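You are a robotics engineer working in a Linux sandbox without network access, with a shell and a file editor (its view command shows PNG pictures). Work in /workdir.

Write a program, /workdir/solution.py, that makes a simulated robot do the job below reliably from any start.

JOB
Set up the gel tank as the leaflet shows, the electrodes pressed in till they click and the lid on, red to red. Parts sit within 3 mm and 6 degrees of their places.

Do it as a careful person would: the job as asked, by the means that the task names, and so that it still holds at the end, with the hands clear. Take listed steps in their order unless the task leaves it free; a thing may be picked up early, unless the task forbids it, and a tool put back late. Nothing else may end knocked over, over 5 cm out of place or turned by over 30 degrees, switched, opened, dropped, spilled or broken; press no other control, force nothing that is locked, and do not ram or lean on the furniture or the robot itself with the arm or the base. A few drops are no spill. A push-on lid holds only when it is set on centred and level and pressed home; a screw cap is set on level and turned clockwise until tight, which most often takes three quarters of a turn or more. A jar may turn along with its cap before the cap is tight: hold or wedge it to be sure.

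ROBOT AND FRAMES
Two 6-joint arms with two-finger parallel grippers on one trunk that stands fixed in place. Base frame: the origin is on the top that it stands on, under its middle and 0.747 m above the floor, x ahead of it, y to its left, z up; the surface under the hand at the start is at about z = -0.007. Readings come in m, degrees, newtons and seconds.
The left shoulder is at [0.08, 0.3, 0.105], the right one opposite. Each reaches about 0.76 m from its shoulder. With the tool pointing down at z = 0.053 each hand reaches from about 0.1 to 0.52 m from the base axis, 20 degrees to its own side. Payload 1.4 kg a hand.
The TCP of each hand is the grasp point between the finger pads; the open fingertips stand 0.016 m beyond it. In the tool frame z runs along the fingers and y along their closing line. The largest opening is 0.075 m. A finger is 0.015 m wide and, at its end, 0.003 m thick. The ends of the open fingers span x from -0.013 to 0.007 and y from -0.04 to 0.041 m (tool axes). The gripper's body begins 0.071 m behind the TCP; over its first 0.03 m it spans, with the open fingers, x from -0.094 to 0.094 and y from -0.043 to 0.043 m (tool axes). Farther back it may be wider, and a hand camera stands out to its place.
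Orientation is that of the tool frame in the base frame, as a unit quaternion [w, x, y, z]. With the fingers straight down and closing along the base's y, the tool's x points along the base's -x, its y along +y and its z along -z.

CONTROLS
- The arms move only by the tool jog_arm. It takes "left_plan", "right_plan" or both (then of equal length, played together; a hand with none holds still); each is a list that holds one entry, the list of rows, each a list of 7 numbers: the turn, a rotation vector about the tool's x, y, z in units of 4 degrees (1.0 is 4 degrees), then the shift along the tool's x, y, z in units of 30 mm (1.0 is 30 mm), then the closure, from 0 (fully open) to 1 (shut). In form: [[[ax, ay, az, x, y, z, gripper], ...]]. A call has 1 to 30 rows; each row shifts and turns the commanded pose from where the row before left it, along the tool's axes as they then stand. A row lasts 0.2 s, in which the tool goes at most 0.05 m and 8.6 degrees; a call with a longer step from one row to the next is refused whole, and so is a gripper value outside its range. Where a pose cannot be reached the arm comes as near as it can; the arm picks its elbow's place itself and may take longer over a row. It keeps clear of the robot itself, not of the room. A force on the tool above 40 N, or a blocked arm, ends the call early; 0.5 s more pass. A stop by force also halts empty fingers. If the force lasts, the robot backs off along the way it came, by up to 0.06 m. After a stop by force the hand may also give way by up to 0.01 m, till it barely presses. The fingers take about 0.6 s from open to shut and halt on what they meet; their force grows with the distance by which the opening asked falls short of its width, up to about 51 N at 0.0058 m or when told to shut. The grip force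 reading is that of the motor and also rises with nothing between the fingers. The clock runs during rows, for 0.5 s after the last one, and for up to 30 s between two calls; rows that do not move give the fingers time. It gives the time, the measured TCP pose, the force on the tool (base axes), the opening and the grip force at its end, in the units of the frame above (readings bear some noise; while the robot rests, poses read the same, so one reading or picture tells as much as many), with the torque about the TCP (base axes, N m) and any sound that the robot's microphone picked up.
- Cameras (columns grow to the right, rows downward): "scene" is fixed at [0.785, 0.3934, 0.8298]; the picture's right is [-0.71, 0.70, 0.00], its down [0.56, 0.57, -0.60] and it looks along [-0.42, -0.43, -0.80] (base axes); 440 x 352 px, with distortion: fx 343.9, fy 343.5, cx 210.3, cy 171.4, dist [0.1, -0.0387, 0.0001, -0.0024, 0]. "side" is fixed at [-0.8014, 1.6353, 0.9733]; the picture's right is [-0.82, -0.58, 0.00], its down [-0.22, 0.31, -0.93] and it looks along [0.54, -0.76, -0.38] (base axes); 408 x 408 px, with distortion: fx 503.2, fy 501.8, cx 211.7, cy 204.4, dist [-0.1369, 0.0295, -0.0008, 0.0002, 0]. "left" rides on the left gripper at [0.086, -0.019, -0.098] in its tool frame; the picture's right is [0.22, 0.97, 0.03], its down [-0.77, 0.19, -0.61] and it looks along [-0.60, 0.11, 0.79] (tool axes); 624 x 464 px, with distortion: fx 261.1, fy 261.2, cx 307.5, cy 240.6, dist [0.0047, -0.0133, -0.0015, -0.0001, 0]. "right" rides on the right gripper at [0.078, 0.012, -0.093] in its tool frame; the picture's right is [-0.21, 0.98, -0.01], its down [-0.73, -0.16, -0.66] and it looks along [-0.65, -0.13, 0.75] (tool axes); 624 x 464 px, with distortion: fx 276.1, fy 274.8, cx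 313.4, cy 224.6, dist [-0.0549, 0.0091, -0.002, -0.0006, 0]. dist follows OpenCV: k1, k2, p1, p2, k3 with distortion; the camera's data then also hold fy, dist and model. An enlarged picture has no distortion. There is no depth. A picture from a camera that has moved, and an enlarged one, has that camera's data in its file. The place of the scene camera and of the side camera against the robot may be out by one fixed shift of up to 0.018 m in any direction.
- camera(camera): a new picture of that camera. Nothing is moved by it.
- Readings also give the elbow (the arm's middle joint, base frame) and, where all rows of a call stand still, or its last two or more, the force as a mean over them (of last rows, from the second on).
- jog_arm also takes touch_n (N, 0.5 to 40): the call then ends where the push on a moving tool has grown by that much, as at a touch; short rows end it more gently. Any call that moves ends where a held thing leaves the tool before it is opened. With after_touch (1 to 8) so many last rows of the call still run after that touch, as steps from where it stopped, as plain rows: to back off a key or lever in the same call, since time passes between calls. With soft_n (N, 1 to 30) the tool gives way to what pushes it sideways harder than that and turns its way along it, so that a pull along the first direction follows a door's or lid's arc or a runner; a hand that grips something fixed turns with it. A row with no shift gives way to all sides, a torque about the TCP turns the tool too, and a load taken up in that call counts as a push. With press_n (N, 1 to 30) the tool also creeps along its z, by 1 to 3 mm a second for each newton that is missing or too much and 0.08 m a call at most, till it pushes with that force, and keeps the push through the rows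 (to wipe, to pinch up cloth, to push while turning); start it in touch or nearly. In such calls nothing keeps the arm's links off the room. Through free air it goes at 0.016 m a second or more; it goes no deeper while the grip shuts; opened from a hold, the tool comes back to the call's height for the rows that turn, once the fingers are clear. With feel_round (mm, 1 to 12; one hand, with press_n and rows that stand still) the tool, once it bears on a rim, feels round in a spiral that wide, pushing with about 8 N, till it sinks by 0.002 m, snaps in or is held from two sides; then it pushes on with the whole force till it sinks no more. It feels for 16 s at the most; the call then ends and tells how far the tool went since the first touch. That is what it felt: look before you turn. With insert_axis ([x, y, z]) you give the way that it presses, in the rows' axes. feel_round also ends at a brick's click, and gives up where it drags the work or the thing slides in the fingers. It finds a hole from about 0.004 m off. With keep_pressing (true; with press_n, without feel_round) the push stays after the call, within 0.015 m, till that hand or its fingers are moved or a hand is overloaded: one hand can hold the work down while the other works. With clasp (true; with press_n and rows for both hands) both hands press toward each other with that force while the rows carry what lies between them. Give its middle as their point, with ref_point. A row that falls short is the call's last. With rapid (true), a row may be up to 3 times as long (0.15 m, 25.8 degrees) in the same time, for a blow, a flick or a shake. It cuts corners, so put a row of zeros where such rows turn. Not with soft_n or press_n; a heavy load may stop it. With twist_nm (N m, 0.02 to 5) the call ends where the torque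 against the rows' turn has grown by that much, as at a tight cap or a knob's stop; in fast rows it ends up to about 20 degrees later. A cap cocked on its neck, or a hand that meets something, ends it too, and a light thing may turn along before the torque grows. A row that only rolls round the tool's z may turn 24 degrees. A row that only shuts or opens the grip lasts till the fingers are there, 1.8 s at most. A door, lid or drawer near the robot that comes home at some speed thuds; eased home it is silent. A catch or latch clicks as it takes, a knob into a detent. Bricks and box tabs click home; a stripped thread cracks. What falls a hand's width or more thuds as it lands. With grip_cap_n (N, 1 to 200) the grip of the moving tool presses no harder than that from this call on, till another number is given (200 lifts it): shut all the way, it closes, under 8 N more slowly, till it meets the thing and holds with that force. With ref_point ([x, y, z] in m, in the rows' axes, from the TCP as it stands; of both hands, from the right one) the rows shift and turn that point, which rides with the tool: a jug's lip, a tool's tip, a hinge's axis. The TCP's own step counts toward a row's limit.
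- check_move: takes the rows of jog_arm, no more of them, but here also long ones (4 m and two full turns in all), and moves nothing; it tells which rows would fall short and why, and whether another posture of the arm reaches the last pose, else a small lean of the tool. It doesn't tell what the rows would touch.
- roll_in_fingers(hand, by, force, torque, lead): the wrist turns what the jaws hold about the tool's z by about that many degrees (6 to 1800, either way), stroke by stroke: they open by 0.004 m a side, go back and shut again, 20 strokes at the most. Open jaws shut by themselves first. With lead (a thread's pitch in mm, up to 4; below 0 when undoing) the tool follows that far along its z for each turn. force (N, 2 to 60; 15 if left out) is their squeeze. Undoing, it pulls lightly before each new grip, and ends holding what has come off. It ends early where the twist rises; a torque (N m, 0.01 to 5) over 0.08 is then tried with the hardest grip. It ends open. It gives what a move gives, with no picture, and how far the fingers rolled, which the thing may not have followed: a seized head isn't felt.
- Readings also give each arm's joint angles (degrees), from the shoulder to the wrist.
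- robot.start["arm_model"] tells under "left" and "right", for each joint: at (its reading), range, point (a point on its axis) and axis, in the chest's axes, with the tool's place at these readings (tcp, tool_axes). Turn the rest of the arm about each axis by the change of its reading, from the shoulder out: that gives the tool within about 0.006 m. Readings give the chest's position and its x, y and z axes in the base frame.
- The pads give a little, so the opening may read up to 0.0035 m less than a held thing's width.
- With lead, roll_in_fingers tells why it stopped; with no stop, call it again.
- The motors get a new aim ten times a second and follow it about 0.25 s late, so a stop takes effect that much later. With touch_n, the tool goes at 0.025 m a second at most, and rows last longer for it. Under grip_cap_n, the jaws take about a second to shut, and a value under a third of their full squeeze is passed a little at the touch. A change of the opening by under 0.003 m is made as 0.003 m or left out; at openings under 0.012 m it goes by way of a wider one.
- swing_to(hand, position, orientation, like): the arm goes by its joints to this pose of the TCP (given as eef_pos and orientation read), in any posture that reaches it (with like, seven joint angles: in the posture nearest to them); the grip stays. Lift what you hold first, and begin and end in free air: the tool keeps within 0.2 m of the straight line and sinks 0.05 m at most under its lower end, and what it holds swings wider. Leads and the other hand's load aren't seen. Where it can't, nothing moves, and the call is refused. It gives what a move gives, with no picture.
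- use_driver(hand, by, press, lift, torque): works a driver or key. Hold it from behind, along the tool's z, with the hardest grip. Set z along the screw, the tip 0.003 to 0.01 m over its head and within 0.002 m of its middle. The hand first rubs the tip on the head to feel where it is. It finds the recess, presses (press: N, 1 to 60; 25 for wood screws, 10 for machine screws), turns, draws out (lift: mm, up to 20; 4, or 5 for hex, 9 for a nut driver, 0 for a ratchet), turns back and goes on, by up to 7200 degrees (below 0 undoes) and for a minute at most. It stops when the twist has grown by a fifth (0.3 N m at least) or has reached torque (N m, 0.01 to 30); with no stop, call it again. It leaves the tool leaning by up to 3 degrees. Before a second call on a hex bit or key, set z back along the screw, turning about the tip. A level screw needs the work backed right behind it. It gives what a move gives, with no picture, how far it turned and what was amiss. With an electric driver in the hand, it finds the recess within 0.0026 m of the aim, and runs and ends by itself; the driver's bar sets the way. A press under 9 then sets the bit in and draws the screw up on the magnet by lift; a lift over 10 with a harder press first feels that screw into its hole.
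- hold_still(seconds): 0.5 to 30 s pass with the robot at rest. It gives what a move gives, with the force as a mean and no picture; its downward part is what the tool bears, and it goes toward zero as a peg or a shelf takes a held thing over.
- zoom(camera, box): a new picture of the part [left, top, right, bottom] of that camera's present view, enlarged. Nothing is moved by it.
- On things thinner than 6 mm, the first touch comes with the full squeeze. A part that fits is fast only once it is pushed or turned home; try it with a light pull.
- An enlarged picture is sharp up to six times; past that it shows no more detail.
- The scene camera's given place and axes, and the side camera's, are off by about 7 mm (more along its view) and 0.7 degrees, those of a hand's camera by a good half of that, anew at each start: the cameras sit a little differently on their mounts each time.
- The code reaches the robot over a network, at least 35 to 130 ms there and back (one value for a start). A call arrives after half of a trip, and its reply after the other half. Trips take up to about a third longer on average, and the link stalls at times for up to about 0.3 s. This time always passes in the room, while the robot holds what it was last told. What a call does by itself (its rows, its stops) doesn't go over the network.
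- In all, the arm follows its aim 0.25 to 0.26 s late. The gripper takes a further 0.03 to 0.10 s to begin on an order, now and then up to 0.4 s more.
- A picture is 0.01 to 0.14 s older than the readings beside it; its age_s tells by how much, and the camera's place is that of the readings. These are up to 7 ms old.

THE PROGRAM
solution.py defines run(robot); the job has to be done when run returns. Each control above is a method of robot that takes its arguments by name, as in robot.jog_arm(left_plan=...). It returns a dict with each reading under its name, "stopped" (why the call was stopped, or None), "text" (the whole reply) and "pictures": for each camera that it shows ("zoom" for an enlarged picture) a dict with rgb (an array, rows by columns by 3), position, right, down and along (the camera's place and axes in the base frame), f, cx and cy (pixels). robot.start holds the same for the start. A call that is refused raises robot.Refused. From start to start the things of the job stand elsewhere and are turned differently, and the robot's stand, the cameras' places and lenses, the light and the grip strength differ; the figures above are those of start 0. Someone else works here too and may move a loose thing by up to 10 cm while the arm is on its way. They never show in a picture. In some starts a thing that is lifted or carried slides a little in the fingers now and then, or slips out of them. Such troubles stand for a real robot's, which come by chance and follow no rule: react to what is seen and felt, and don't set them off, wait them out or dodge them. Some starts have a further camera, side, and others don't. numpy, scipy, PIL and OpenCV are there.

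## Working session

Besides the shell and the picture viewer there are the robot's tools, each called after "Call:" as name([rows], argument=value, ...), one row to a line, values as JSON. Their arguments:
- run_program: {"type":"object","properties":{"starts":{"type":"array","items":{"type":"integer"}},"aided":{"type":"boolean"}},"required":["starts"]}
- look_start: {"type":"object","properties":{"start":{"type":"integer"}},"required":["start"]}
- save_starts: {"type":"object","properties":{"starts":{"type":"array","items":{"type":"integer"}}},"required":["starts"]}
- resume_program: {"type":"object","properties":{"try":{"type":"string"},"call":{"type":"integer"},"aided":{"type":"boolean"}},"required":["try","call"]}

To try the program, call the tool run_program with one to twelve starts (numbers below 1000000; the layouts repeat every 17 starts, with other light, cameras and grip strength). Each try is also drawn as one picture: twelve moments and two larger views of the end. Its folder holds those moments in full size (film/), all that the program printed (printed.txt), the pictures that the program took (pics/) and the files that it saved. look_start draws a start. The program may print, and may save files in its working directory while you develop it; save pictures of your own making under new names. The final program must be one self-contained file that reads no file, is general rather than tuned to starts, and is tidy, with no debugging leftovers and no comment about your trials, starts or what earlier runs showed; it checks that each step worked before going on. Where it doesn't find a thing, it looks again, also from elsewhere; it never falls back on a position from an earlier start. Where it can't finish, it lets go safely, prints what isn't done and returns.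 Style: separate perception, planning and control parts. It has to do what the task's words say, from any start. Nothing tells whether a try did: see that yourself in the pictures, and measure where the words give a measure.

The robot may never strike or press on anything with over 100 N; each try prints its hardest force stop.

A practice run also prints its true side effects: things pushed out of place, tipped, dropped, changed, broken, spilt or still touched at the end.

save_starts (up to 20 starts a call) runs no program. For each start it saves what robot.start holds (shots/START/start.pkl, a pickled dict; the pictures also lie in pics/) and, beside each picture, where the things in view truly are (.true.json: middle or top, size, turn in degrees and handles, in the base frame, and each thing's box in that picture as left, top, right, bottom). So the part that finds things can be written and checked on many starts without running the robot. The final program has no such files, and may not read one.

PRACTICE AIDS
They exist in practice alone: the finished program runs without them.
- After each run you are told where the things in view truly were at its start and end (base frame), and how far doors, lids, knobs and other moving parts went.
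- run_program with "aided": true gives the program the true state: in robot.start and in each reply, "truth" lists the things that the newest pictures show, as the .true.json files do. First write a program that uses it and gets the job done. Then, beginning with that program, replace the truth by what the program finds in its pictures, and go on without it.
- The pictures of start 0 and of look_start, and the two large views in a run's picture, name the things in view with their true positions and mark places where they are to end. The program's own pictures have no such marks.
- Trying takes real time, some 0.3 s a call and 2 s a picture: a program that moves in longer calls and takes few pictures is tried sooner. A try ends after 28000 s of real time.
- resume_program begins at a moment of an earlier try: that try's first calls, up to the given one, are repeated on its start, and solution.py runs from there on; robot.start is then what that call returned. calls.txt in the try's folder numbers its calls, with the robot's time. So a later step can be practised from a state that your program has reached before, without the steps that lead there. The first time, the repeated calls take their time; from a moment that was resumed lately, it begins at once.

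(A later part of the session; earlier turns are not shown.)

```bash
cd /workdir && ls -la . dev runs && cat dev/base.py && cat dev/geo.py
```

```text
.:
total 48
drwxr-xr-x  8 agent agent 4096 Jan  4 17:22 .
drwxr-xr-x 22 root  root  4096 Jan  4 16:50 ..
drwxr-xr-x  2 agent agent 4096 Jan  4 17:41 dev
-rw-r--r--  1 agent agent  623 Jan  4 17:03 mont.py
drwxr-xr-x  2 agent agent 4096 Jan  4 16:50 pics
drwxr-xr-x 13 agent agent 4096 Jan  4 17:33 runs
drwxr-xr-x 22 agent agent 4096 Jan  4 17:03 shots
-rw-r--r--  1 agent agent 4975 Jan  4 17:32 solution.py
drwxr-xr-x  3 agent agent 4096 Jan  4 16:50 start0
drwxr-xr-x  2 agent agent 4096 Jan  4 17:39 tmp

dev:
total 56
drwxr-xr-x 2 agent agent  4096 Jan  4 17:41 .
drwxr-xr-x 8 agent agent  4096 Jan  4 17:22 ..
-rw-r--r-- 1 agent agent  3969 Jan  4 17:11 base.py
-rw-r--r-- 1 agent agent  3443 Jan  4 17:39 dimfit.py
-rw-r--r-- 1 agent agent  2131 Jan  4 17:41 dims.json
-rw-r--r-- 1 agent agent  2637 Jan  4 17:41 fingfit.py
-rw-r--r-- 1 agent agent  1264 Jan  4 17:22 geo.py
-rw-r--r-- 1 agent agent  1123 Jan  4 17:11 ov1.py
-rw-r--r-- 1 agent agent 13078 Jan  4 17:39 shapes.py
-rw-r--r-- 1 agent agent   610 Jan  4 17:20 show.py
-rw-r--r-- 1 agent agent   431 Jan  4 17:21 show2.py

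runs:
total 52
drwxr-xr-x 13 agent agent 4096 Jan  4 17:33 .
drwxr-xr-x  8 agent agent 4096 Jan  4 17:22 ..
drwxr-xr-x  4 agent agent 4096 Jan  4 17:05 002_start1
drwxr-xr-x  4 agent agent 4096 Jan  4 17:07 003_start0
drwxr-xr-x  4 agent agent 4096 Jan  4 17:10 004_start15
drwxr-xr-x  4 agent agent 4096 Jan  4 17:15 005_start0
drwxr-xr-x  4 agent agent 4096 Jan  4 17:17 005_start10
drwxr-xr-x  4 agent agent 4096 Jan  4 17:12 005_start15
drwxr-xr-x  4 agent agent 4096 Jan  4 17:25 006_start12
drwxr-xr-x  4 agent agent 4096 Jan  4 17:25 006_start13
drwxr-xr-x  4 agent agent 4096 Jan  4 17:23 006_start6
drwxr-xr-x  4 agent agent 4096 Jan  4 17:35 007_start13
drwxr-xr-x  4 agent agent 4096 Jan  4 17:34 007_start7
import numpy as np, cv2, pickle, time
from scipy.spatial.transform import Rotation as Rot
def q2R(q): return Rot.from_quat([q[1],q[2],q[3],q[0]]).as_matrix()
def R2q(R):
    q=Rot.from_matrix(R).as_quat(); return [q[3],q[0],q[1],q[2]]
def rv(v): return Rot.from_rotvec(v).as_matrix()
def logR(R): return Rot.from_matrix(R).as_rotvec()
DOWN=np.diag([-1.,1,-1])
def tool(yaw=0,pitch=0,roll=0):
    return rv([0,0,np.radians(yaw)])@rv([0,-np.radians(pitch),0])@rv([np.radians(roll),0,0])@DOWN
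LOG=[]
class Arm:
    def __init__(s,robot,side):
        s.robot=robot; s.side=side; s.take(robot.start); s.cp=s.p.copy(); s.cR=s.R.copy(); s.g=0.
    def take(s,r):
        s.r=r
        s.p=np.array(r[s.side+'_eef_pos']); s.R=q2R(r[s.side+'_orientation']); s.q=np.array(r[s.side+'_joint angles']); s.f=np.array(r[s.side+'_wrist_force'])
    def go(s,p,R,g=None,v=0.03,still=0,show=True,**kw):
        if g is not None: s.g=g
        p=np.array(p,float)
        w=logR(s.cR.T@R); n=int(max(1,np.ceil(np.linalg.norm(p-s.cp)/v),np.ceil(np.degrees(np.linalg.norm(w))/7)))
        rows=[]
        for i in range(n):
            Ri=s.cR@rv(w*i/n)
            rows.append([*(np.degrees(w)/n/4),*(Ri.T@(p-s.cp)/n/0.03),s.g])
        rows+=[[0]*6+[s.g]]*still
        r=s.robot.jog_arm(**{s.side+'_plan':[[[float(x) for x in row] for row in rows]]},**kw)
        s.take(r); s.cp=p; s.cR=R
        LOG.append(dict(kind='move',side=s.side,cp=p,cR=R,r={k:v for k,v in r.items() if k!='pictures'}))
        if show: print(s.side,'cmd',np.round(p,4),'err mm',np.round((s.p-p)*1e3,1),'deg',np.round(np.degrees(logR(s.R@R.T)),2),'f',s.f,r['stopped'],r['t'])
        return r
    def cam(s,name=None):
        r=s.robot.camera(camera=name or s.side)
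        LOG.append(dict(kind='pic',side=s.side,cam=name or s.side,p=s.p,R=s.R,q=s.q,r=r,w=s.r[s.side+'_width'])); return r
    def zoom(s,box,name=None):
        r=s.robot.zoom(camera=name or s.side,box=[int(b) for b in box])
        LOG.append(dict(kind='pic',side=s.side,cam=name or s.side,p=s.p,R=s.R,q=s.q,r=r,w=s.r[s.side+'_width'])); return r
def save(): pickle.dump(LOG,open('log.pkl','wb'))
class Kin:
    def __init__(s,start,side):
        m=start['arm_model'][side]; c=np.array(start['chest position'])
        use=[0,1,3,4,5,6]
        s.at=np.radians(np.array(m['at'])[use]); s.lim=np.radians(np.array(m['range'])[use])
        s.pt=np.array(m['point'])[use]+c; s.ax=np.array(m['axis'])[use]; s.ax/=np.linalg.norm(s.ax,axis=1)[:,None]
        s.tcp=np.array(m['tcp'])+c; s.R0=Rot.from_matrix(np.array(m['tool_axes']).T).as_matrix()
    def fk(s,q,jac=False):
        R=np.eye(3); t=np.zeros(3); A=[];P=[]
        for i in range(6):
            A.append(R@s.ax[i]); P.append(R@s.pt[i]+t)
            Ri=cv2.Rodrigues(s.ax[i]*(q[i]-s.at[i]))[0]
            t=t+R@(s.pt[i]-Ri@s.pt[i]); R=R@Ri
        p=R@s.tcp+t
        if jac:
            A=np.array(A);P=np.array(P)
            return p,R@s.R0,np.vstack([np.cross(A,p-P).T,A.T]),P
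        return p,R@s.R0
    def ik(s,p,R):
        q=np.radians([0,25,72,83,90,0.]); q[0]=s.ax[0][2]*np.arctan2(p[1]-s.pt[0][1],p[0]-s.pt[0][0])
        for it in range(60):
            pp,RR,J,_=s.fk(q,True)
            e=np.r_[p-pp,logR(R@RR.T)]
            if np.abs(e).max()<1e-4: break
            W=np.array([1,1,1,.2,.2,.2])
            Jw=J*W[:,None]
            d=np.linalg.solve(Jw.T@Jw+1e-5*np.eye(6),Jw.T@(e*W)); q=q+d*min(1,0.4/np.abs(d).max())
        else: return q,-99
        return q,np.degrees(min((q-s.lim[:,0]).min(),(s.lim[:,1]-q).min()))
def proj(pic,X):
    R=np.array([pic['right'],pic['down'],pic['along']]); Y=(X-pic['position'])@R.T
    K=np.array([[pic['f'],0,pic['cx']],[0,pic.get('fy',pic['f']),pic['cy']],[0,0,1]])
    return cv2.projectPoints(Y,np.zeros(3),np.zeros(3),K,np.array(pic.get('dist',[0]*5),float))[0][:,0],Y
def tbox(t): return np.array([[x,y,z] for x in(-.5,.5) for y in(-.5,.5) for z in(-.5,.5)])*t['size']@rv([0,0,np.radians(t['yaw'])]).T+t['centre']
import numpy as np, cv2
from scipy.spatial import ConvexHull
from scipy.spatial.transform import Rotation
MM=1e-3
def rot(v): return cv2.Rodrigues(np.asarray(v,float))[0]
def rotvec(R): return Rotation.from_matrix(R).as_rotvec()
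def pose(R=np.eye(3),p=(0,0,0)):
    T=np.eye(4); T[:3,:3]=R; T[:3,3]=p; return T
inv=np.linalg.inv
def apply(T,X): return X@T[:3,:3].T+T[:3,3]
def unit(v): return v/np.maximum(np.linalg.norm(v,axis=-1,keepdims=True),1e-12)
class Picture:
    def __init__(s,d):
        s.rgb=d['rgb']; s.h,s.w=s.rgb.shape[:2]
        s.f=np.array([d['f'],d.get('fy',d['f'])]); s.c=np.array([d['cx'],d['cy']]); s.dist=np.array(d.get('dist',[0]*5),float)
        s.read=pose(Rotation.from_matrix(np.array([d['right'],d['down'],d['along']]).T).as_matrix(),d['position'])
    def project(s,Y):
        z=np.maximum(Y[...,2],1e-4); x=np.clip(Y[...,0]/z,-2,2); y=np.clip(Y[...,1]/z,-2,2)
        k1,k2,p1,p2=s.dist[:4]; r=np.minimum(x*x+y*y,4); g=1+r*(k1+k2*r)
        return np.stack([x*g+2*p1*x*y+p2*(r+2*x*x),y*g+p1*(r+2*y*y)+2*p2*x*y],-1)*s.f+s.c
    def rays(s,u):
        K=np.array([[s.f[0],0,s.c[0]],[0,s.f[1],s.c[1]],[0,0,1]])
        v=cv2.undistortPoints(np.asarray(u,float).reshape(-1,1,2),K,s.dist)[:,0]
        return np.c_[v,np.ones(len(v))]
```

```bash
cd /workdir && cat dev/shapes.py && cat dev/dims.json
```

```text
from geo import *
import itertools, json, os
# name: (red, green, blue, opacity)
PAINTS = {
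 'ground': (.62,.62,.62,1), 'board': (.78,.78,.75,1), 'bench': (.5,.5,.53,1), 'grey': (.62,.62,.63,1), 'white': (.88,.87,.85,1),
 'dark': (.17,.17,.2,1), 'black': (.12,.12,.12,1), 'red': (.75,.15,.13,1), 'gold': (.65,.45,.1,1),
 'cream': (.85,.85,.68,1), 'blue': (.13,.3,.72,1), 'green': (.15,.55,.28,1), 'orange': (.85,.45,.12,1),
 'glass': (.55,.68,.75,.45), 'lid': (.25,.42,.62,.75)}
PAINT = {n:i for i,n in enumerate(PAINTS)}
RGBA = np.array(list(PAINTS.values()))
def span(v): return (-v,v) if np.isscalar(v) else v
def block(x,y,z): return np.array(list(itertools.product(span(x),span(y),span(z))),float)
def drum(x,r,z,n=14):
    a=np.arange(n)*2*np.pi/n
    return np.array([[x+r*np.cos(t),r*np.sin(t),h] for h in z for t in a])
def bevelled(x,y,z,bx,by,bz):
    x,y=sorted(span(x)),sorted(span(y))
    return np.r_[block(x,y,(z[0],z[1]-bz)),block((x[0]+bx,x[1]-bx),(y[0]+by,y[1]-by),(z[1],))]
S=(-1,1)
DIMS={
'tank':dict(bz=6,by=56,wx=106,wy=47.5,wz=50,ix=102,iy=43,fz=12,px=65,pz=22,fx0=66.5,fx1=98.5,fy=36.5,lx=110,ly=52,lz0=37,lz1=41,r1=52.3,r2=62.7,r3=84.3,r4=99,ga=1.6,ea=1.9,ry=37.5,rz=48,ez=48),
'tray':dict(b=2,y=41,iy=37,fz=3,wz=22,nz=12.5,nw=2.6,nx=30,ex0=7,ex1=23,ey0=37,ey1=41,ez=44,sw=3,sy=35),
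'electrode':dict(b=2,t=5,h=34,tw=12,tt=5,tz=58,iy=32,z0=6,z1=27,pr=2,pz=71),
'gate':dict(b=1,t=3,h=28,tw=18,tt=3,tz=46,sy=36.5,s0=1.2,s1=4),
'comb':dict(t=2,z0=7,h=22,tw=18,tt=2,tz=40),
'fingers':dict(xa=3,xb=-7.7,zt=16,t0=3,xk=3.8,zk=-12,tk=6.9,xf=-57.5,xo=4,to=26),
'lid':dict(y=52,h=35,hx=25,hy=7,hz=55,cx=91.5,cr=8,cz=47),
}
if os.path.exists('dev/dims.json'):
    for k,v in json.load(open('dev/dims.json')).items(): DIMS[k].update({a:b for a,b in v.items() if a in DIMS[k]})
def tank(bz,by,wx,wy,wz,ix,iy,fz,px,pz,fx0,fx1,fy,lx,ly,lz0,lz1,r1,r2,r3,r4,ga,ea,ry,rz,ez,paint=None):
    o=[('black',block(116,by,(0,2.3))),('grey',block(116,by,(2.3,bz))),('white',block(wx,wy,(bz,fz))),('dark',block(px,iy,(fz,pz)))]
    for s,c in ((1,'red'),(-1,'black')):
        o+=[(c,block((s*fx0,s*fx1),fy,(fz,fz+.1))),('glass',block(wx,(s*iy,s*wy),(fz,wz))),('glass',block((s*ix,s*wx),iy,(fz,wz))),
            ('glass',block(lx,(s*wy,s*ly),(lz0,lz1))),('glass',block((s*wx,s*lx),wy,(lz0,lz1)))]
        for t in S:
            for x,a,z in ((r1,ga,(pz,rz)),(r2,ga,(pz,rz)),(r3,ea,(fz,ez)),(r4,ea,(fz,ez))):
                o.append(('white',block((s*x-a,s*x+a),(t*ry,t*iy),z)))
    return o
def tray(b,y,iy,fz,wz,nz,nw,nx,ex0,ex1,ey0,ey1,ez,sw,sy,paint=None):
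    o=[('cream',block(50,iy,(b,fz)))]+[('red',block((x-sw,x+sw),sy,(fz,fz+.1))) for x in (-nx,0,nx)]
    for t in S:
        o.append(('cream',block(50,(t*iy,t*y),(b,nz))))
        for s in S:
            o+=[('cream',block((s*nw,s*(nx-nw)),(t*iy,t*y),(nz,wz))),('cream',block((s*(nx+nw),s*50),(t*iy,t*y),(nz,wz))),('cream',block((s*ex0,s*ex1),(t*ey0,t*ey1),(wz,ez)))]
    return o
def electrode(b,t,h,tw,tt,tz,iy,z0,z1,pr,pz,paint):
    return [(paint,block(t,41.5,(b,z0))),(paint,block(t,41.5,(z1,h))),(paint,block(t,(iy,41.5),(z0,z1))),(paint,block(t,(-iy,-41.5),(z0,z1))),(paint,block(tt,tw,(h,tz))),('gold',drum(0,pr,(tz,pz)))]
def gate(b,t,h,tw,tt,tz,sy,s0,s1,paint=None):
    return [('grey',block(t,41.5,(b,h))),('grey',block(tt,tw,(h,tz)))]+[('black',block((s*t,s*(t+.1)),sy,(s0,s1))) for s in S]
def comb(t,z0,h,tw,tt,tz,paint):
    return [(paint,block(t,41,(z0,h))),(paint,block(tt,tw,(h,tz)))]
def lid(y,h,hx,hy,hz,cx,cr,cz,paint=None):
    return [('lid',block(110,y,(0,h))),('white',block(hx,hy,(h,hz))),('red',drum(cx,cr,(h,cz))),('black',drum(-cx,cr,(h,cz)))]

def fingers(xa,xb,zt,t0,xk,zk,tk,xf,xo,to,paint):
    w=paint*500; o=[]
    for s in S:
        tip,neck,root=(block(x,(s*w,s*(w+t)),(z,)) for x,t,z in (((xa,xb),t0,zt),((xk,xb+(xf-xb)*(zt-zk)/(zt+55)),tk,zk),((xo,xf),to,-55)))
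        o+=[('black',np.r_[tip,neck]),('black',np.r_[neck,root])]
    return o
class Shape:
    def __init__(self,solids,step=3):
        self.solids=solids
        self.paint=np.array([PAINT[p] for p,_ in solids])
        self.corners=np.concatenate([v for _,v in solids])*MM
        self.low,self.high=self.corners.min(0),self.corners.max(0)
        faces=[];rows=[];first=0
        for k,(_,v) in enumerate(solids):
            eq=ConvexHull(v).equations; eq=eq[np.unique(eq.round(4)+0.,axis=0,return_index=True)[1]]
            faces.append(eq*[1,1,1,MM])
            on=np.abs(v@eq[:,:3].T+eq[:,3])<1e-3
            for a,b in itertools.combinations(range(len(eq)),2):
                ends=np.flatnonzero(on[:,a]&on[:,b])
                if len(ends)==2:
                    length=np.linalg.norm(v[ends[0]]-v[ends[1]]); n=int(np.ceil(length/step/max(1,(length/25)**.5))) if length>1.5 else 0
                    rows+=[(k,*(ends+first),(i+.5)/n,length/n,*eq[a,:3],*eq[b,:3]) for i in range(n)]
            first+=len(v)
        self.faces=np.concatenate(faces); self.first=np.cumsum([0]+[len(f) for f in faces[:-1]])
        rows=np.array(rows); i,j,t=rows[:,1].astype(int),rows[:,2].astype(int),rows[:,3:4]
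        P=self.corners[i]*(1-t)+self.corners[j]*t; n1,n2=rows[:,5:8],rows[:,8:11]
        own=self.paint[rows[:,0].astype(int)]
        e=.04*MM
        out,s1,s2=(self.paint_at(P+e*d) for d in (n1+n2,n1-n2,n2-n1))
        smooth=(n1*n2).sum(1)>.8
        clear=lambda p:(p<0)|(RGBA[p,3]<1)
        flat=((s1==own)^(s2==own))&(out!=own)
        keep=(smooth|~flat)&(clear(out)|clear(s1)|clear(s2))
        free=unit((n1+n2)*clear(out)[:,None]+(n1-n2)*clear(s1)[:,None]+(n2-n1)*clear(s2)[:,None])
        T=unit(self.corners[j]-self.corners[i])
        from scipy.spatial import cKDTree
        for a,b in sorted(cKDTree(P).query_pairs(step*.6*MM)):
            if keep[a] and keep[b] and (i[a],j[a])!=(i[b],j[b]) and abs(T[a]@T[b])>.99 and np.linalg.norm(np.cross(P[a]-P[b],T[a]))<.15*MM: keep[a if (clear(s1)&clear(s2))[b] else b]=False
        self.ijt=(i[keep],j[keep],t[keep]); self.solid=rows[keep,0].astype(int)
        self.point,self.tangent,self.free,self.n1,self.n2,self.smooth,self.length,self.own=(v[keep] for v in (P,T,free,n1,n2,smooth,rows[:,4]*MM,own))
    def paint_at(self,X):
        inside=np.maximum.reduceat(X@self.faces[:,:3].T+self.faces[:,3],self.first,axis=1)<0
        return np.where(inside.any(1),self.paint[inside.argmax(1)],-1)
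    def hits(self,eye,rays):
        gap=(-(self.faces[:,:3]@eye+self.faces[:,3])).astype(np.float32)
        slope=(self.faces[:,:3]@rays.T).astype(np.float32); slope[slope==0]=1e-12
        t=gap[:,None]/slope
        enter=np.maximum.reduceat(np.where(slope<0,t,0),self.first); leave=np.minimum.reduceat(np.where(slope>0,t,np.inf),self.first)
        return np.where(enter<leave,enter,np.inf).T
def make(kind,paint=None,step=3,**over): return Shape(globals()[kind](**{**DIMS[kind],**over},paint=paint),step)

OPP=np.array([[.4,.4,.4],[.71,-.71,0],[-.41,-.41,.82]],np.float32)
def cast(scene,rays):
    depth=[];paint=[]
    for shape,T in scene:
        depth.append(shape.hits(-T[:3,3]@T[:3,:3],rays@T[:3,:3])); paint.append(shape.paint)
    return np.concatenate(depth,1),np.concatenate(paint)
def shade(scene,rays):
    depth,paint=cast(scene,rays)
    colour=np.zeros((len(rays),3)); left=np.ones(len(rays)); n=np.arange(len(rays))
    for _ in range(4):
        k=depth.argmin(1); c=RGBA[np.where(np.isfinite(depth[n,k]),paint[k],0)]; depth[n,k]=np.inf
        colour+=(left*c[:,3])[:,None]*c[:,:3]; left*=1-c[:,3]
    return colour
def twist(x): return pose(rot(x[3:]),x[:3])
def untwist(T): return np.r_[T[:3,3],rotvec(T[:3,:3])]
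class Outline:
    """visible edge samples"""
    def __init__(self,pic,shape,T,others=(),most=500):
        scene=[(shape,T),*others]; self.pic=pic; self.shape=shape
        eye=-T[:3,3]@T[:3,:3]; to_eye=eye-shape.point
        f1,f2=(shape.n1*to_eye).sum(1)>0,(shape.n2*to_eye).sum(1)>0
        Y=apply(T,shape.point); u=pic.project(Y)
        k=np.flatnonzero(np.where(shape.smooth,f1^f2,f1|f2)&(Y[:,2]>.02)&(u>3).all(1)&(u<[pic.w-4,pic.h-4]).all(1))
        if len(k)>2*most: k=k[np.linspace(0,len(k)-1,2*most).astype(int)]
        depth,paint=cast(scene,apply(T,shape.point[k]+.2*MM*shape.free[k]))
        through=np.prod(np.where(depth<1,1-RGBA[paint,3],1),axis=1)
        k=k[through>.4]; through=through[through>.4]
        Y=Y[k]; side=unit(np.cross(Y,shape.tangent[k]@T[:3,:3].T))*Y[:,2:]*.8/pic.f[0]
        c=shade(scene,np.r_[Y+side,Y-side])@OPP.T
        self.contrast=c[:len(k)]-c[len(k):]
        size=np.linalg.norm(self.contrast,axis=1)
        self.signed=size>.22
        self.k=k; self.place(T)
        self.weight=np.clip(size/.35,.35*through,1)*np.minimum(self.pixels/5,1)*RGBA[shape.own[k],3]
    def place(self,T):
        P,t=self.shape.point[self.k],self.shape.tangent[self.k]; Y=apply(T,P); self.T=T
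        self.u=self.pic.project(Y)
        D=np.stack([self.pic.project(Y+1e-5*T[:3,i])-self.u for i in range(3)],-1)/1e-5
        along=np.einsum('nij,nj->ni',D,t); self.pixels=np.linalg.norm(along,axis=1)*self.shape.length[self.k]
        self.along=unit(along); self.normal=self.along[:,::-1]*[-1,1]
        g=np.einsum('ni,nij->nj',self.normal,D); self.J=np.c_[g,np.cross(P,g)]
    def search(self,reach):
        """edge peaks along the normals: strength (n, 2*reach+1) and sub-pixel offset"""
        d=np.arange(-reach-2,reach+3); s=np.array([-1.5,0,1.5])
        at=self.u[:,None,None]+self.along[:,None,None]*s[:,None,None]+self.normal[:,None,None]*d[:,None]
        if not hasattr(self.pic,'opp'):
            self.pic.opp=cv2.GaussianBlur(self.pic.rgb.astype(np.float32),(0,0),.6)@OPP.T
        v=cv2.remap(self.pic.opp,at.reshape(len(at),-1,2).astype(np.float32),None,cv2.INTER_LINEAR,borderMode=cv2.BORDER_REPLICATE).reshape(len(at),3,-1,3)
        m=v.mean(1); g=(m[:,2:]-m[:,:-2])/2; across=(g*g).sum(-1); skew=(((v[:,2]-v[:,0])[:,1:-1]/3)**2).sum(-1)
        r=np.sqrt(across)
        agree=np.einsum('ndc,nc->nd',g,unit(self.contrast))
        r=np.where(self.signed[:,None],np.maximum(agree,0),r)
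        a,b,c=r[:,:-2],r[:,1:-1],r[:,2:]
        peak=(b>a)&(b>=c)
        self.offset=d[2:-2]+np.where(peak,.5*(a-c)/np.minimum(a-2*b+c,-1e-6),0)
        floor=1.5+.012*m[:,2:-2,0]+2*np.linalg.norm(self.contrast,axis=1)[:,None]
        self.strength=peak*b*b/(b*b+floor*floor)*(across/(across+skew+1e-6))[:,1:-1]**3
        self.reach=reach
    def field(self,sigma):
        """per sample and quarter-pixel shift: support and the offset of the edge that gives it"""
        n=min(self.strength.shape[1],max(3,self.reach//2+2))
        top=np.argpartition(-self.strength,n-1,axis=1)[:,:n]
        w=np.take_along_axis(self.strength,top,1).astype(np.float32); o=np.take_along_axis(self.offset,top,1).astype(np.float32)
        step=sigma/3; d=np.arange(-self.reach-3*sigma,self.reach+3*sigma,step,dtype=np.float32)
        e=w[:,None]*np.exp(-.5*((d[:,None]-o[:,None])/sigma)**2)
        best=e.argmax(2); support=e.max(2); target=np.take_along_axis(o,best,1); row=np.arange(len(w))
        def look(shift):
            i=np.clip(np.rint((shift-d[0])/step).astype(int),0,len(d)-1)
            return support[row,i],target[row,i]
        return look
RNG=np.random.default_rng(0)
def fit(pic,shape,T0,cov,others=(),start=None):
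    prior=inv(cov); T=T0 if start is None else start
    o=Outline(pic,shape,T,others)
    if o.weight.sum()<4: return None
    spread=np.sqrt(np.einsum('ni,ij,nj->n',o.J,cov,o.J))
    reach=int(np.clip(2.5*np.percentile(spread,80)+2,4,45)) if start is None else 4
    for stage in range(3):
        if stage==1 and reach>8:
            o=Outline(pic,shape,T,others)
            if o.weight.sum()<4: return None
        if stage: reach=max(3,reach//3); o.place(T)
        o.search(reach)
        off=untwist(inv(T0)@T); gain=min(1,60/o.weight.sum())
        X=np.zeros((1,6))
        if reach>4:
            X=RNG.multivariate_normal(np.zeros(6),cov*(1.5 if stage==0 else .15),1500 if stage==0 else 300); X[0]=0
        JJ=(o.J[:,:,None]*o.J[:,None]).reshape(-1,36)
        for sigma,keep in ((max(1.5,reach/6),60),(max(1.1,reach/14),20),(.8,6)):
            look=o.field(sigma)
            merit=lambda X:look(X@o.J.T)[0]@o.weight*gain-.25*np.einsum('ki,ij,kj->k',X+off,prior,X+off)
            X=X[np.argsort(-merit(X))[:keep]]
            for _ in range(4):
                s,target=look(X@o.J.T); w=s*o.weight*gain*2/sigma**2
                X=np.linalg.solve((w@JJ).reshape(-1,6,6)+prior,((w*target)@o.J-prior@off)[...,None])[...,0]
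        x=X[merit(X).argmax()]; T=T@twist(x)
    s,target=look(o.J@x); o.support=s; o.res=target-o.J@x; o.w=s*o.weight*gain*2/.64
    o.info=o.J.T@(o.J*o.w[:,None]); o.quality=s@o.weight/o.weight.sum(); o.place(T)
    return o
def draw(o,im=None,z=1):
    if im is None: im=cv2.resize(o.pic.rgb[...,::-1],None,fx=z,fy=z,interpolation=cv2.INTER_CUBIC)
    for u,a,s in zip(o.u,o.along,getattr(o,'support',o.weight*0)):
        p=((u+.5)*z-.5); cv2.line(im,tuple(((p-a*1.2)*16).astype(int)),tuple(((p+a*1.2)*16).astype(int)),(0,255,0) if s>.3 else (255,0,255),1,cv2.LINE_AA,4)
    return im
{"tank": {"bz": 10.0719667215383, "by": 55.73708780678889, "wx": 106.83616344810713, "wy": 48.39462872571412, "wz": 50, "ix": 100.62204687957758, "iy": 42.28975981248699, "fz": 13.409417183559118, "px": 64.2785197855094, "pz": 25.62091815771588, "fx0": 66.45872394431555, "fx1": 99.76163965694649, "fy": 37.27383999624649, "lx": 110.7653465444816, "ly": 52.41369631628088, "lz0": 39.285047852353784, "lz1": 43.75800874973686, "r1": 52.47022228562762, "r2": 62.75790480854121, "r3": 84.53136378539332, "r4": 99.02366499918276, "ga": 1.5495393338038714, "ea": 1.6283170475645323, "ry": 37.77656142489759, "rz": 49.582524772817315, "ez": 49.65182871134694}, "tray": {"b": 2.829640674170475, "y": 41.33210931858472, "iy": 37.18668730997592, "fz": 4.359704074078132, "wz": 22.705211869039406, "nz": 14.412499236045031, "nw": 2.4660935107470108, "nx": 29.946341048213487, "ex0": 7.317141003327714, "ex1": 22.677760342103113, "ey0": 37.71663473278017, "ey1": 40.90199040443846, "ez": 43.7, "sw": 2.975476812942133, "sy": 35.94973030796734}, "electrode": {"b": 2.2657204906589867, "t": 4.93308313763327, "h": 34, "tw": 12.476332820780861, "tt": 4.75840739167584, "tz": 57.440028824482, "iy": 32.07176024646642, "z0": 8.335734048423683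, "z1": 26.594084870685542, "pr": 1.886661864304352, "pz": 71.0}, "gate": {"b": 2.132227264731781, "t": 3.048311232245332, "h": 28, "tw": 17.707836494210913, "tt": 2.4909962900386806, "tz": 45.74256815714215, "sy": 36.09535803730354, "s0": 2.2792937111635454, "s1": 5.354903439182252}, "comb": {"t": 2.0477908112911725, "z0": 9.063711262439895, "h": 24, "tw": 17.59012964315218, "tt": 1.7904122895037005, "tz": 39.67148762970468}, "fingers": {"xa": 5.463541905091505, "xb": -7.2570335625479325, "zt": 14.16581492632097, "t0": 2.677017635591131, "xk": 7.101709779749282, "zk": -15.225546371229381, "tk": 6.99238421542962, "xf": -55.22184728351567, "xo": 9.139051444096175, "to": 21.703479518593905}, "lid": {"y": 51.93853463911976, "h": 35.17060473715168, "hx": 24.634132936234064, "hy": 6.909935579452576, "hz": 54.225092621470786, "cx": 90.96704616961226, "cr": 9.07787978824174, "cz": 48.4810159750257}}
```

View /workdir/start0/pics/000_scene.png

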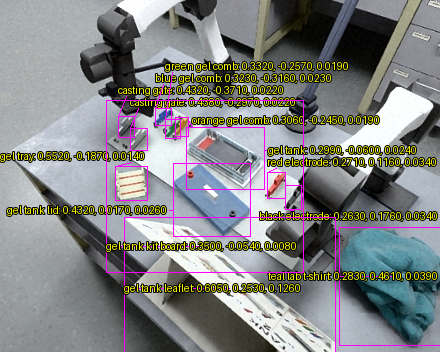

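```bash
cd /workdir && cat dev/fingfit.py dev/dimfit.py dev/show2.py mont.py; ls runs/005_start0 runs/005_start0/pics | head -30; cat shots/0/pics/*right*.true.json | head -c 3500; ls shots/0 shots/0/pics
```

```text
import sys; sys.path[:0]=['dev','.']
from shapes import *
from base import q2R
import shapes,pickle,time
from mont import mont
items=[]
for s in range(20):
    r=pickle.load(open(f'shots/{s}/start.pkl','rb'))
    for side in ('left','right'):
        P=Picture(r['pictures'][side]); items.append(dict(pic=P,w=r[side+'_width'],T=inv(P.read)@pose(q2R(r[side+'_orientation']),r[side+'_eef_pos']),tag=f'{s}{side[0]}',pw=1))
for run in ('007_start7','007_start13'):
    for l in pickle.load(open(f'runs/{run}/log.pkl','rb')):
        if l['kind']=='pic' and l['cam']==l['side'] and l['w']>.005:
            P=Picture(list(l['r']['pictures'].values())[0]); items.append(dict(pic=P,w=l['w'],T=inv(P.read)@pose(l['R'],l['p']),tag=run[9:]+l['side'][0]+'z'*('name' in l)+' %.0f'%(l['w']*1e3),pw=.1))
def mk(w):
    sh=make('fingers',w,2); k=(sh.point[:,2]>-.045)&(np.abs(sh.point[:,2]-DIMS['fingers']['zk']*MM)>1e-5)
    for a in 'point tangent free n1 n2 smooth length own solid'.split(): setattr(sh,a,getattr(sh,a)[k])
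    sh.ijt=[v[k] for v in sh.ijt]; sh.smooth[:]=True
    return sh
cov=np.diag([.004]*3+[.006]*3)**2
D=DIMS['fingers']; names=list(D)
for outer in range(2):
  for it in items: it['o']=fit(it['pic'],mk(it['w']),it['T'],cov)
  for sg in [3,2,2,1.5,1,1]:
    H=np.eye(len(names)); g=np.zeros(len(names))
    cor=lambda **o:np.concatenate([v for _,v in shapes.fingers(**{**D,**o},paint=.02)])*MM
    dC=np.stack([(cor(**{n:D[n]+.01})-cor())/.01 for n in names],-1)
    for it in items:
        sh=mk(it['w']); o=Outline(it['pic'],sh,it['o'].T,most=2000); o.search(int(3*sg)); s,r=o.field(sg)(np.zeros(len(o.k)))
        i,j,t=(v[o.k] for v in sh.ijt); Jd=np.einsum('ni,nij->nj',o.J[:,:3],dC[i]*(1-t[...,None])+dC[j]*t[...,None])
        Pr=inv(cov)*it['pw']*3
        w=s*o.weight; A=o.J.T@(o.J*w[:,None])+Pr; B=o.J.T@(Jd*w[:,None]); b=o.J.T@(w*r)-Pr@untwist(inv(it['T'])@o.T)
        H+=Jd.T@(Jd*w[:,None])-B.T@inv(A)@B; g+=Jd.T@(w*r)-B.T@inv(A)@b
        o.support=s; o.quality=s@o.weight/o.weight.sum(); it.update(o=o,ABb=(A,B,b))
    d=np.linalg.solve(H,g)
    for n,v in zip(names,d): D[n]+=v
    for it in items:
        A,B,b=it['ABb']; it['o'].T=it['o'].T@twist(np.linalg.solve(A,b-B@d))
  print(' '.join(f'{n}={D[n]:.2f}({s:.2f})' for n,s in zip(names,np.sqrt(np.diag(inv(H))))),np.mean([i['o'].quality for i in items]))
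E=np.array([untwist(inv(it['T'])@it['o'].T)*([1e3]*3+[57.3]*3) for it in items])
print(E[:40].mean(0).round(2),E[:40].std(0).round(2),np.abs(E[:40]).max(0).round(2))
for it,e in list(zip(items,E))[40:56]: print(it['tag'],e.round(2),round(it['o'].quality,2))
json.dump(DIMS,open('dev/dims.json','w'))
import sys; sys.path[:0]=['dev','.']
from shapes import *
import shapes,pickle,time
from mont import mont
kind=sys.argv[1]
KEY={'tank':'gel tank','tray':'gel tray','electrode':'electrode','gate':'casting gate','comb':'gel comb','lid':'gel tank lid'}
items=[]
for run in ['005_start0','005_start10','006_start12','006_start13','006_start6']:
    L=pickle.load(open(f'runs/{run}/log.pkl','rb'))
    TT=L[-1]['r']['truth']; sc=[t for t in TT if t['name']=='gel tank lid'][0]['size'][0]/.22
    for i,l in enumerate(L):
        if not l.get('name','').endswith(KEY[kind]): continue
        if run=='005_start10' and kind=='tank' and i>90: continue
        t=[t for t in TT if t['name']==l['name']][0 if run[2]=='5' else -1]
        P=Picture(l['r']['pictures']['zoom'])
        T=inv(P.read)@pose(rot([0,0,np.radians(t['yaw'])]),np.r_[t['centre'][:2],t['centre'][2]-t['size'][2]/2]); T[:3,3]/=sc
        items.append(dict(pic=P,T=T,paint=l['name'].split()[0],tag=f'{run[9:]}/{i}',far=l['cam'] in('scene','side')))
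def shapes_for(): return {p:make(kind,p,2) for p in {i['paint'] for i in items}}
SH=shapes_for(); t0=time.time()
for it in items:
    P=it['pic']; best=None
    for sh in range(6):
        T=it['T']@twist(np.r_[RNG.normal(size=3)*(.012 if it['far'] else .005)*(sh>0),0,0,0])
        k=4; small=Picture(dict(rgb=cv2.resize(P.rgb[:P.h//k*k,:P.w//k*k],None,fx=1/k,fy=1/k,interpolation=cv2.INTER_AREA),f=P.f[0]/k,cx=(P.c[0]+.5)/k-.5,cy=(P.c[1]+.5)/k-.5,right=[1,0,0],down=[0,1,0],along=[0,0,1],position=[0,0,0]))
        r=.012 if it['far'] else .04
        o=fit(small,SH[it['paint']],T,np.diag([.008]*3+[r]*3)**2)
        if o: o=fit(P,SH[it['paint']],o.T,np.diag([.0015]*3+[r/2]*3)**2)
        if o and (best is None or o.quality*o.weight.sum()**.5>best.quality*best.weight.sum()**.5): best=o
    it['o']=best
print([(i['tag'],round(i['o'].quality,2).item()) for i in items if i['o']],time.time()-t0)
thr=float(sys.argv[2]); items=[i for i in items if i['o'] and i['o'].quality>thr and i['o'].weight.sum()>40]
D=DIMS[kind]; names=[n for n in D if n not in sys.argv[3:]]
for rep,sg in enumerate([3,3,2,2,1.5,1.5,1,1,1]):
    SH=shapes_for(); H=np.eye(len(names))*1; g=np.zeros(len(names))
    cor=lambda **o:np.concatenate([v for _,v in getattr(shapes,kind)(**{**D,**o},paint='red')])*MM
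    dC=np.stack([(cor(**{n:D[n]+.01})-cor())/.01 for n in names],-1)
    for it in items:
        sh=SH[it['paint']]; o=Outline(it['pic'],sh,it['o'].T,most=2000); o.search(int(3*sg)); s,r=o.field(sg)(np.zeros(len(o.k)))
        i,j,t=(v[o.k] for v in sh.ijt); Jd=np.einsum('ni,nij->nj',o.J[:,:3],dC[i]*(1-t[...,None])+dC[j]*t[...,None])
        w=s*o.weight; A=o.J.T@(o.J*w[:,None])+np.diag([1e4]*3+[1e2]*3); B=o.J.T@(Jd*w[:,None]); b=o.J.T@(w*r)
        H+=Jd.T@(Jd*w[:,None])-B.T@inv(A)@B; g+=Jd.T@(w*r)-B.T@inv(A)@b
        o.support=s; o.quality=s@o.weight/o.weight.sum(); it.update(o=o,ABb=(A,B,b))
    d=np.linalg.solve(H,g)
    for n,v in zip(names,d): D[n]+=v
    for it in items:
        A,B,b=it['ABb']; it['o'].T=it['o'].T@twist(np.linalg.solve(A,b-B@d))
print(' '.join(f'{n}={D[n]:.2f}({s:.2f})' for n,s in zip(names,np.sqrt(np.diag(inv(H))))),len(items),np.mean([i['o'].quality for i in items]))
json.dump(DIMS,open('dev/dims.json','w'))
ims=[]
for it in items[::max(1,len(items)//6)][:6]:
    im=draw(it['o']); cv2.putText(im,it['tag']+' %.2f'%it['o'].quality,(5,20),0,.6,(0,255,255),2); ims.append(im)
mont(ims,f'tmp/{kind}.png',3)
import sys; sys.path[:0]=['dev','.']
from base import *
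from mont import mont
L=pickle.load(open(sys.argv[1]+'/log.pkl','rb'))
if len(sys.argv)==2:
    print([(i,l['name'][-9:]) for i,l in enumerate(L) if 'name' in l]); sys.exit()
ims=[]
for i in map(int,sys.argv[3:]):
    im=list(L[i]['r']['pictures'].values())[0]['rgb'][...,::-1].copy(); cv2.putText(im,str(i),(5,20),0,.7,(0,255,255),2); ims.append(im)
mont(ims,sys.argv[2],3)
import sys,cv2,numpy as np
def mont(files,out,cols=3,scale=1.0):
    ims=[cv2.imread(f) if isinstance(f,str) else f for f in files]
    h=max(i.shape[0] for i in ims); w=max(i.shape[1] for i in ims)
    rows=(len(ims)+cols-1)//cols
    M=np.zeros((rows*h,cols*w,3),np.uint8)
    for k,i in enumerate(ims):
        M[(k//cols)*h:(k//cols)*h+i.shape[0],(k%cols)*w:(k%cols)*w+i.shape[1]]=i
    if scale!=1: M=cv2.resize(M,None,fx=scale,fy=scale,interpolation=cv2.INTER_AREA if scale<1 else cv2.INTER_CUBIC)
    cv2.imwrite(out,M)
if __name__=='__main__':
    mont(sys.argv[4:],sys.argv[1],int(sys.argv[2]),float(sys.argv[3]))
runs/005_start0:
calls.txt
film
film.png
log.pkl
pics
printed.txt
solution.py

runs/005_start0/pics:
000_left.json
000_left.png
000_right.json
000_right.png
000_scene.json
000_scene.png
000_side.json
000_side.png
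002_right.json
002_right.png
003_zoom.json
003_zoom.png
005_right.json
005_right.png
006_zoom.json
006_zoom.png
009_right.json
009_right.png
010_zoom.json
010_zoom.png
{"time_s": 0.0, "things": [{"name": "gel tray", "centre": [0.552, -0.187, 0.014], "size": [0.094, 0.077, 0.041], "yaw": -122.0, "tilt": 0, "foot_top_z": [-0.007, 0.034], "box": [377, 173, 490, 254]}, {"name": "casting gate", "centre": [0.438, -0.297, 0.022], "size": [0.006, 0.078, 0.043], "yaw": 109.0, "tilt": 0, "foot_top_z": [0.0, 0.043], "box": [292, 107, 344, 193]}, {"name": "casting gate", "centre": [0.432, -0.371, 0.022], "size": [0.006, 0.078, 0.043], "yaw": 111.0, "tilt": 0, "foot_top_z": [0.0, 0.043], "box": [191, 119, 266, 203]}, {"name": "blue gel comb", "centre": [0.323, -0.316, 0.023], "size": [0.004, 0.077, 0.037], "yaw": -83.0, "tilt": 0, "foot_top_z": [0.004, 0.042], "box": [233, -31, 282, 66]}, {"name": "green gel comb", "centre": [0.332, -0.257, 0.019], "size": [0.004, 0.077, 0.037], "yaw": 105.0, "tilt": 0, "foot_top_z": [0.0, 0.038], "box": [349, -31, 382, 55]}, {"name": "orange gel comb", "centre": [0.306, -0.245, 0.019], "size": [0.004, 0.077, 0.037], "yaw": 108.0, "tilt": 0, "foot_top_z": [0.0, 0.038], "box": [387, -30, 408, -1]}, {"name": "gel tank lid", "centre": [0.432, 0.017, 0.026], "size": [0.206, 0.097, 0.051], "yaw": -93.0, "tilt": 0, "foot_top_z": [0.0, 0.052], "box": [540, 4, 651, 158]}, {"name": "black electrode", "centre": [0.263, 0.176, 0.034], "size": [0.009, 0.078, 0.067], "yaw": -83.0, "tilt": 0, "foot_top_z": [0.0, 0.068]}, {"name": "red electrode", "centre": [0.271, 0.116, 0.034], "size": [0.009, 0.078, 0.067], "yaw": 97.0, "tilt": 0, "foot_top_z": [0.0, 0.068]}, {"name": "gel tank leaflet", "centre": [0.605, 0.253, 0.126], "size": [0.42, 0.193, 0.265], "yaw": -84.0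, "tilt": 0, "foot_top_z": [-0.007, 0.258], "box": [566, 154, 651, 260]}, {"name": "teal lab t-shirt", "centre": [0.283, 0.461, 0.039], "corners": [[0.373, 0.567, 0.008], [0.18, 0.529, -0.003], [0.172, 0.401, 0.002], [0.379, 0.384, 0.061]], "top_z": 0.134, "own_corners": [[0.313, 0.563, -0.005], [0.299, 0.53, -0.006], [0.232, 0.552, 0.024], [0.246, 0.553, -0.003]], "lies_open": 0.12, "neck": [0.269, 0.4, 0.072]}, {"name": "gel tank kit board", "centre": [0.35, -0.054, 0.008], "size": [0.674, 0.243, 0.03], "yaw": -83.0, "tilt": 0, "foot_top_z": [-0.007, 0.023], "box": [101, -26, 651, 215]}, {"name": "gel tank", "centre": [0.299, -0.06, 0.024], "size": [0.217, 0.105, 0.047], "yaw": -83.0, "tilt": 0, "foot_top_z": [0.0, 0.047], "box": [500, -26, 645, 17]}, {"name": "vacuum manifold kit board", "centre": [0.494, 0.211, -0.181], "size": [0.715, 0.258, 0.023], "yaw": -83.0, "tilt": 0, "foot_top_z": [-0.192, -0.169]}, {"name": "luer adapter", "centre": [0.369, 0.514, -0.165], "size": [0.016, 0.016, 0.032], "yaw": -83.0, "tilt": 0, "foot_top_z": [-0.181, -0.149]}]}shots/0:
pics
start.pkl

shots/0/pics:
000_left.json
000_left.png
000_left.true.json
000_right.json
000_right.png
000_right.true.json
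000_scene.json
000_scene.png
000_scene.true.json
000_side.json
000_side.png
000_side.true.json
```

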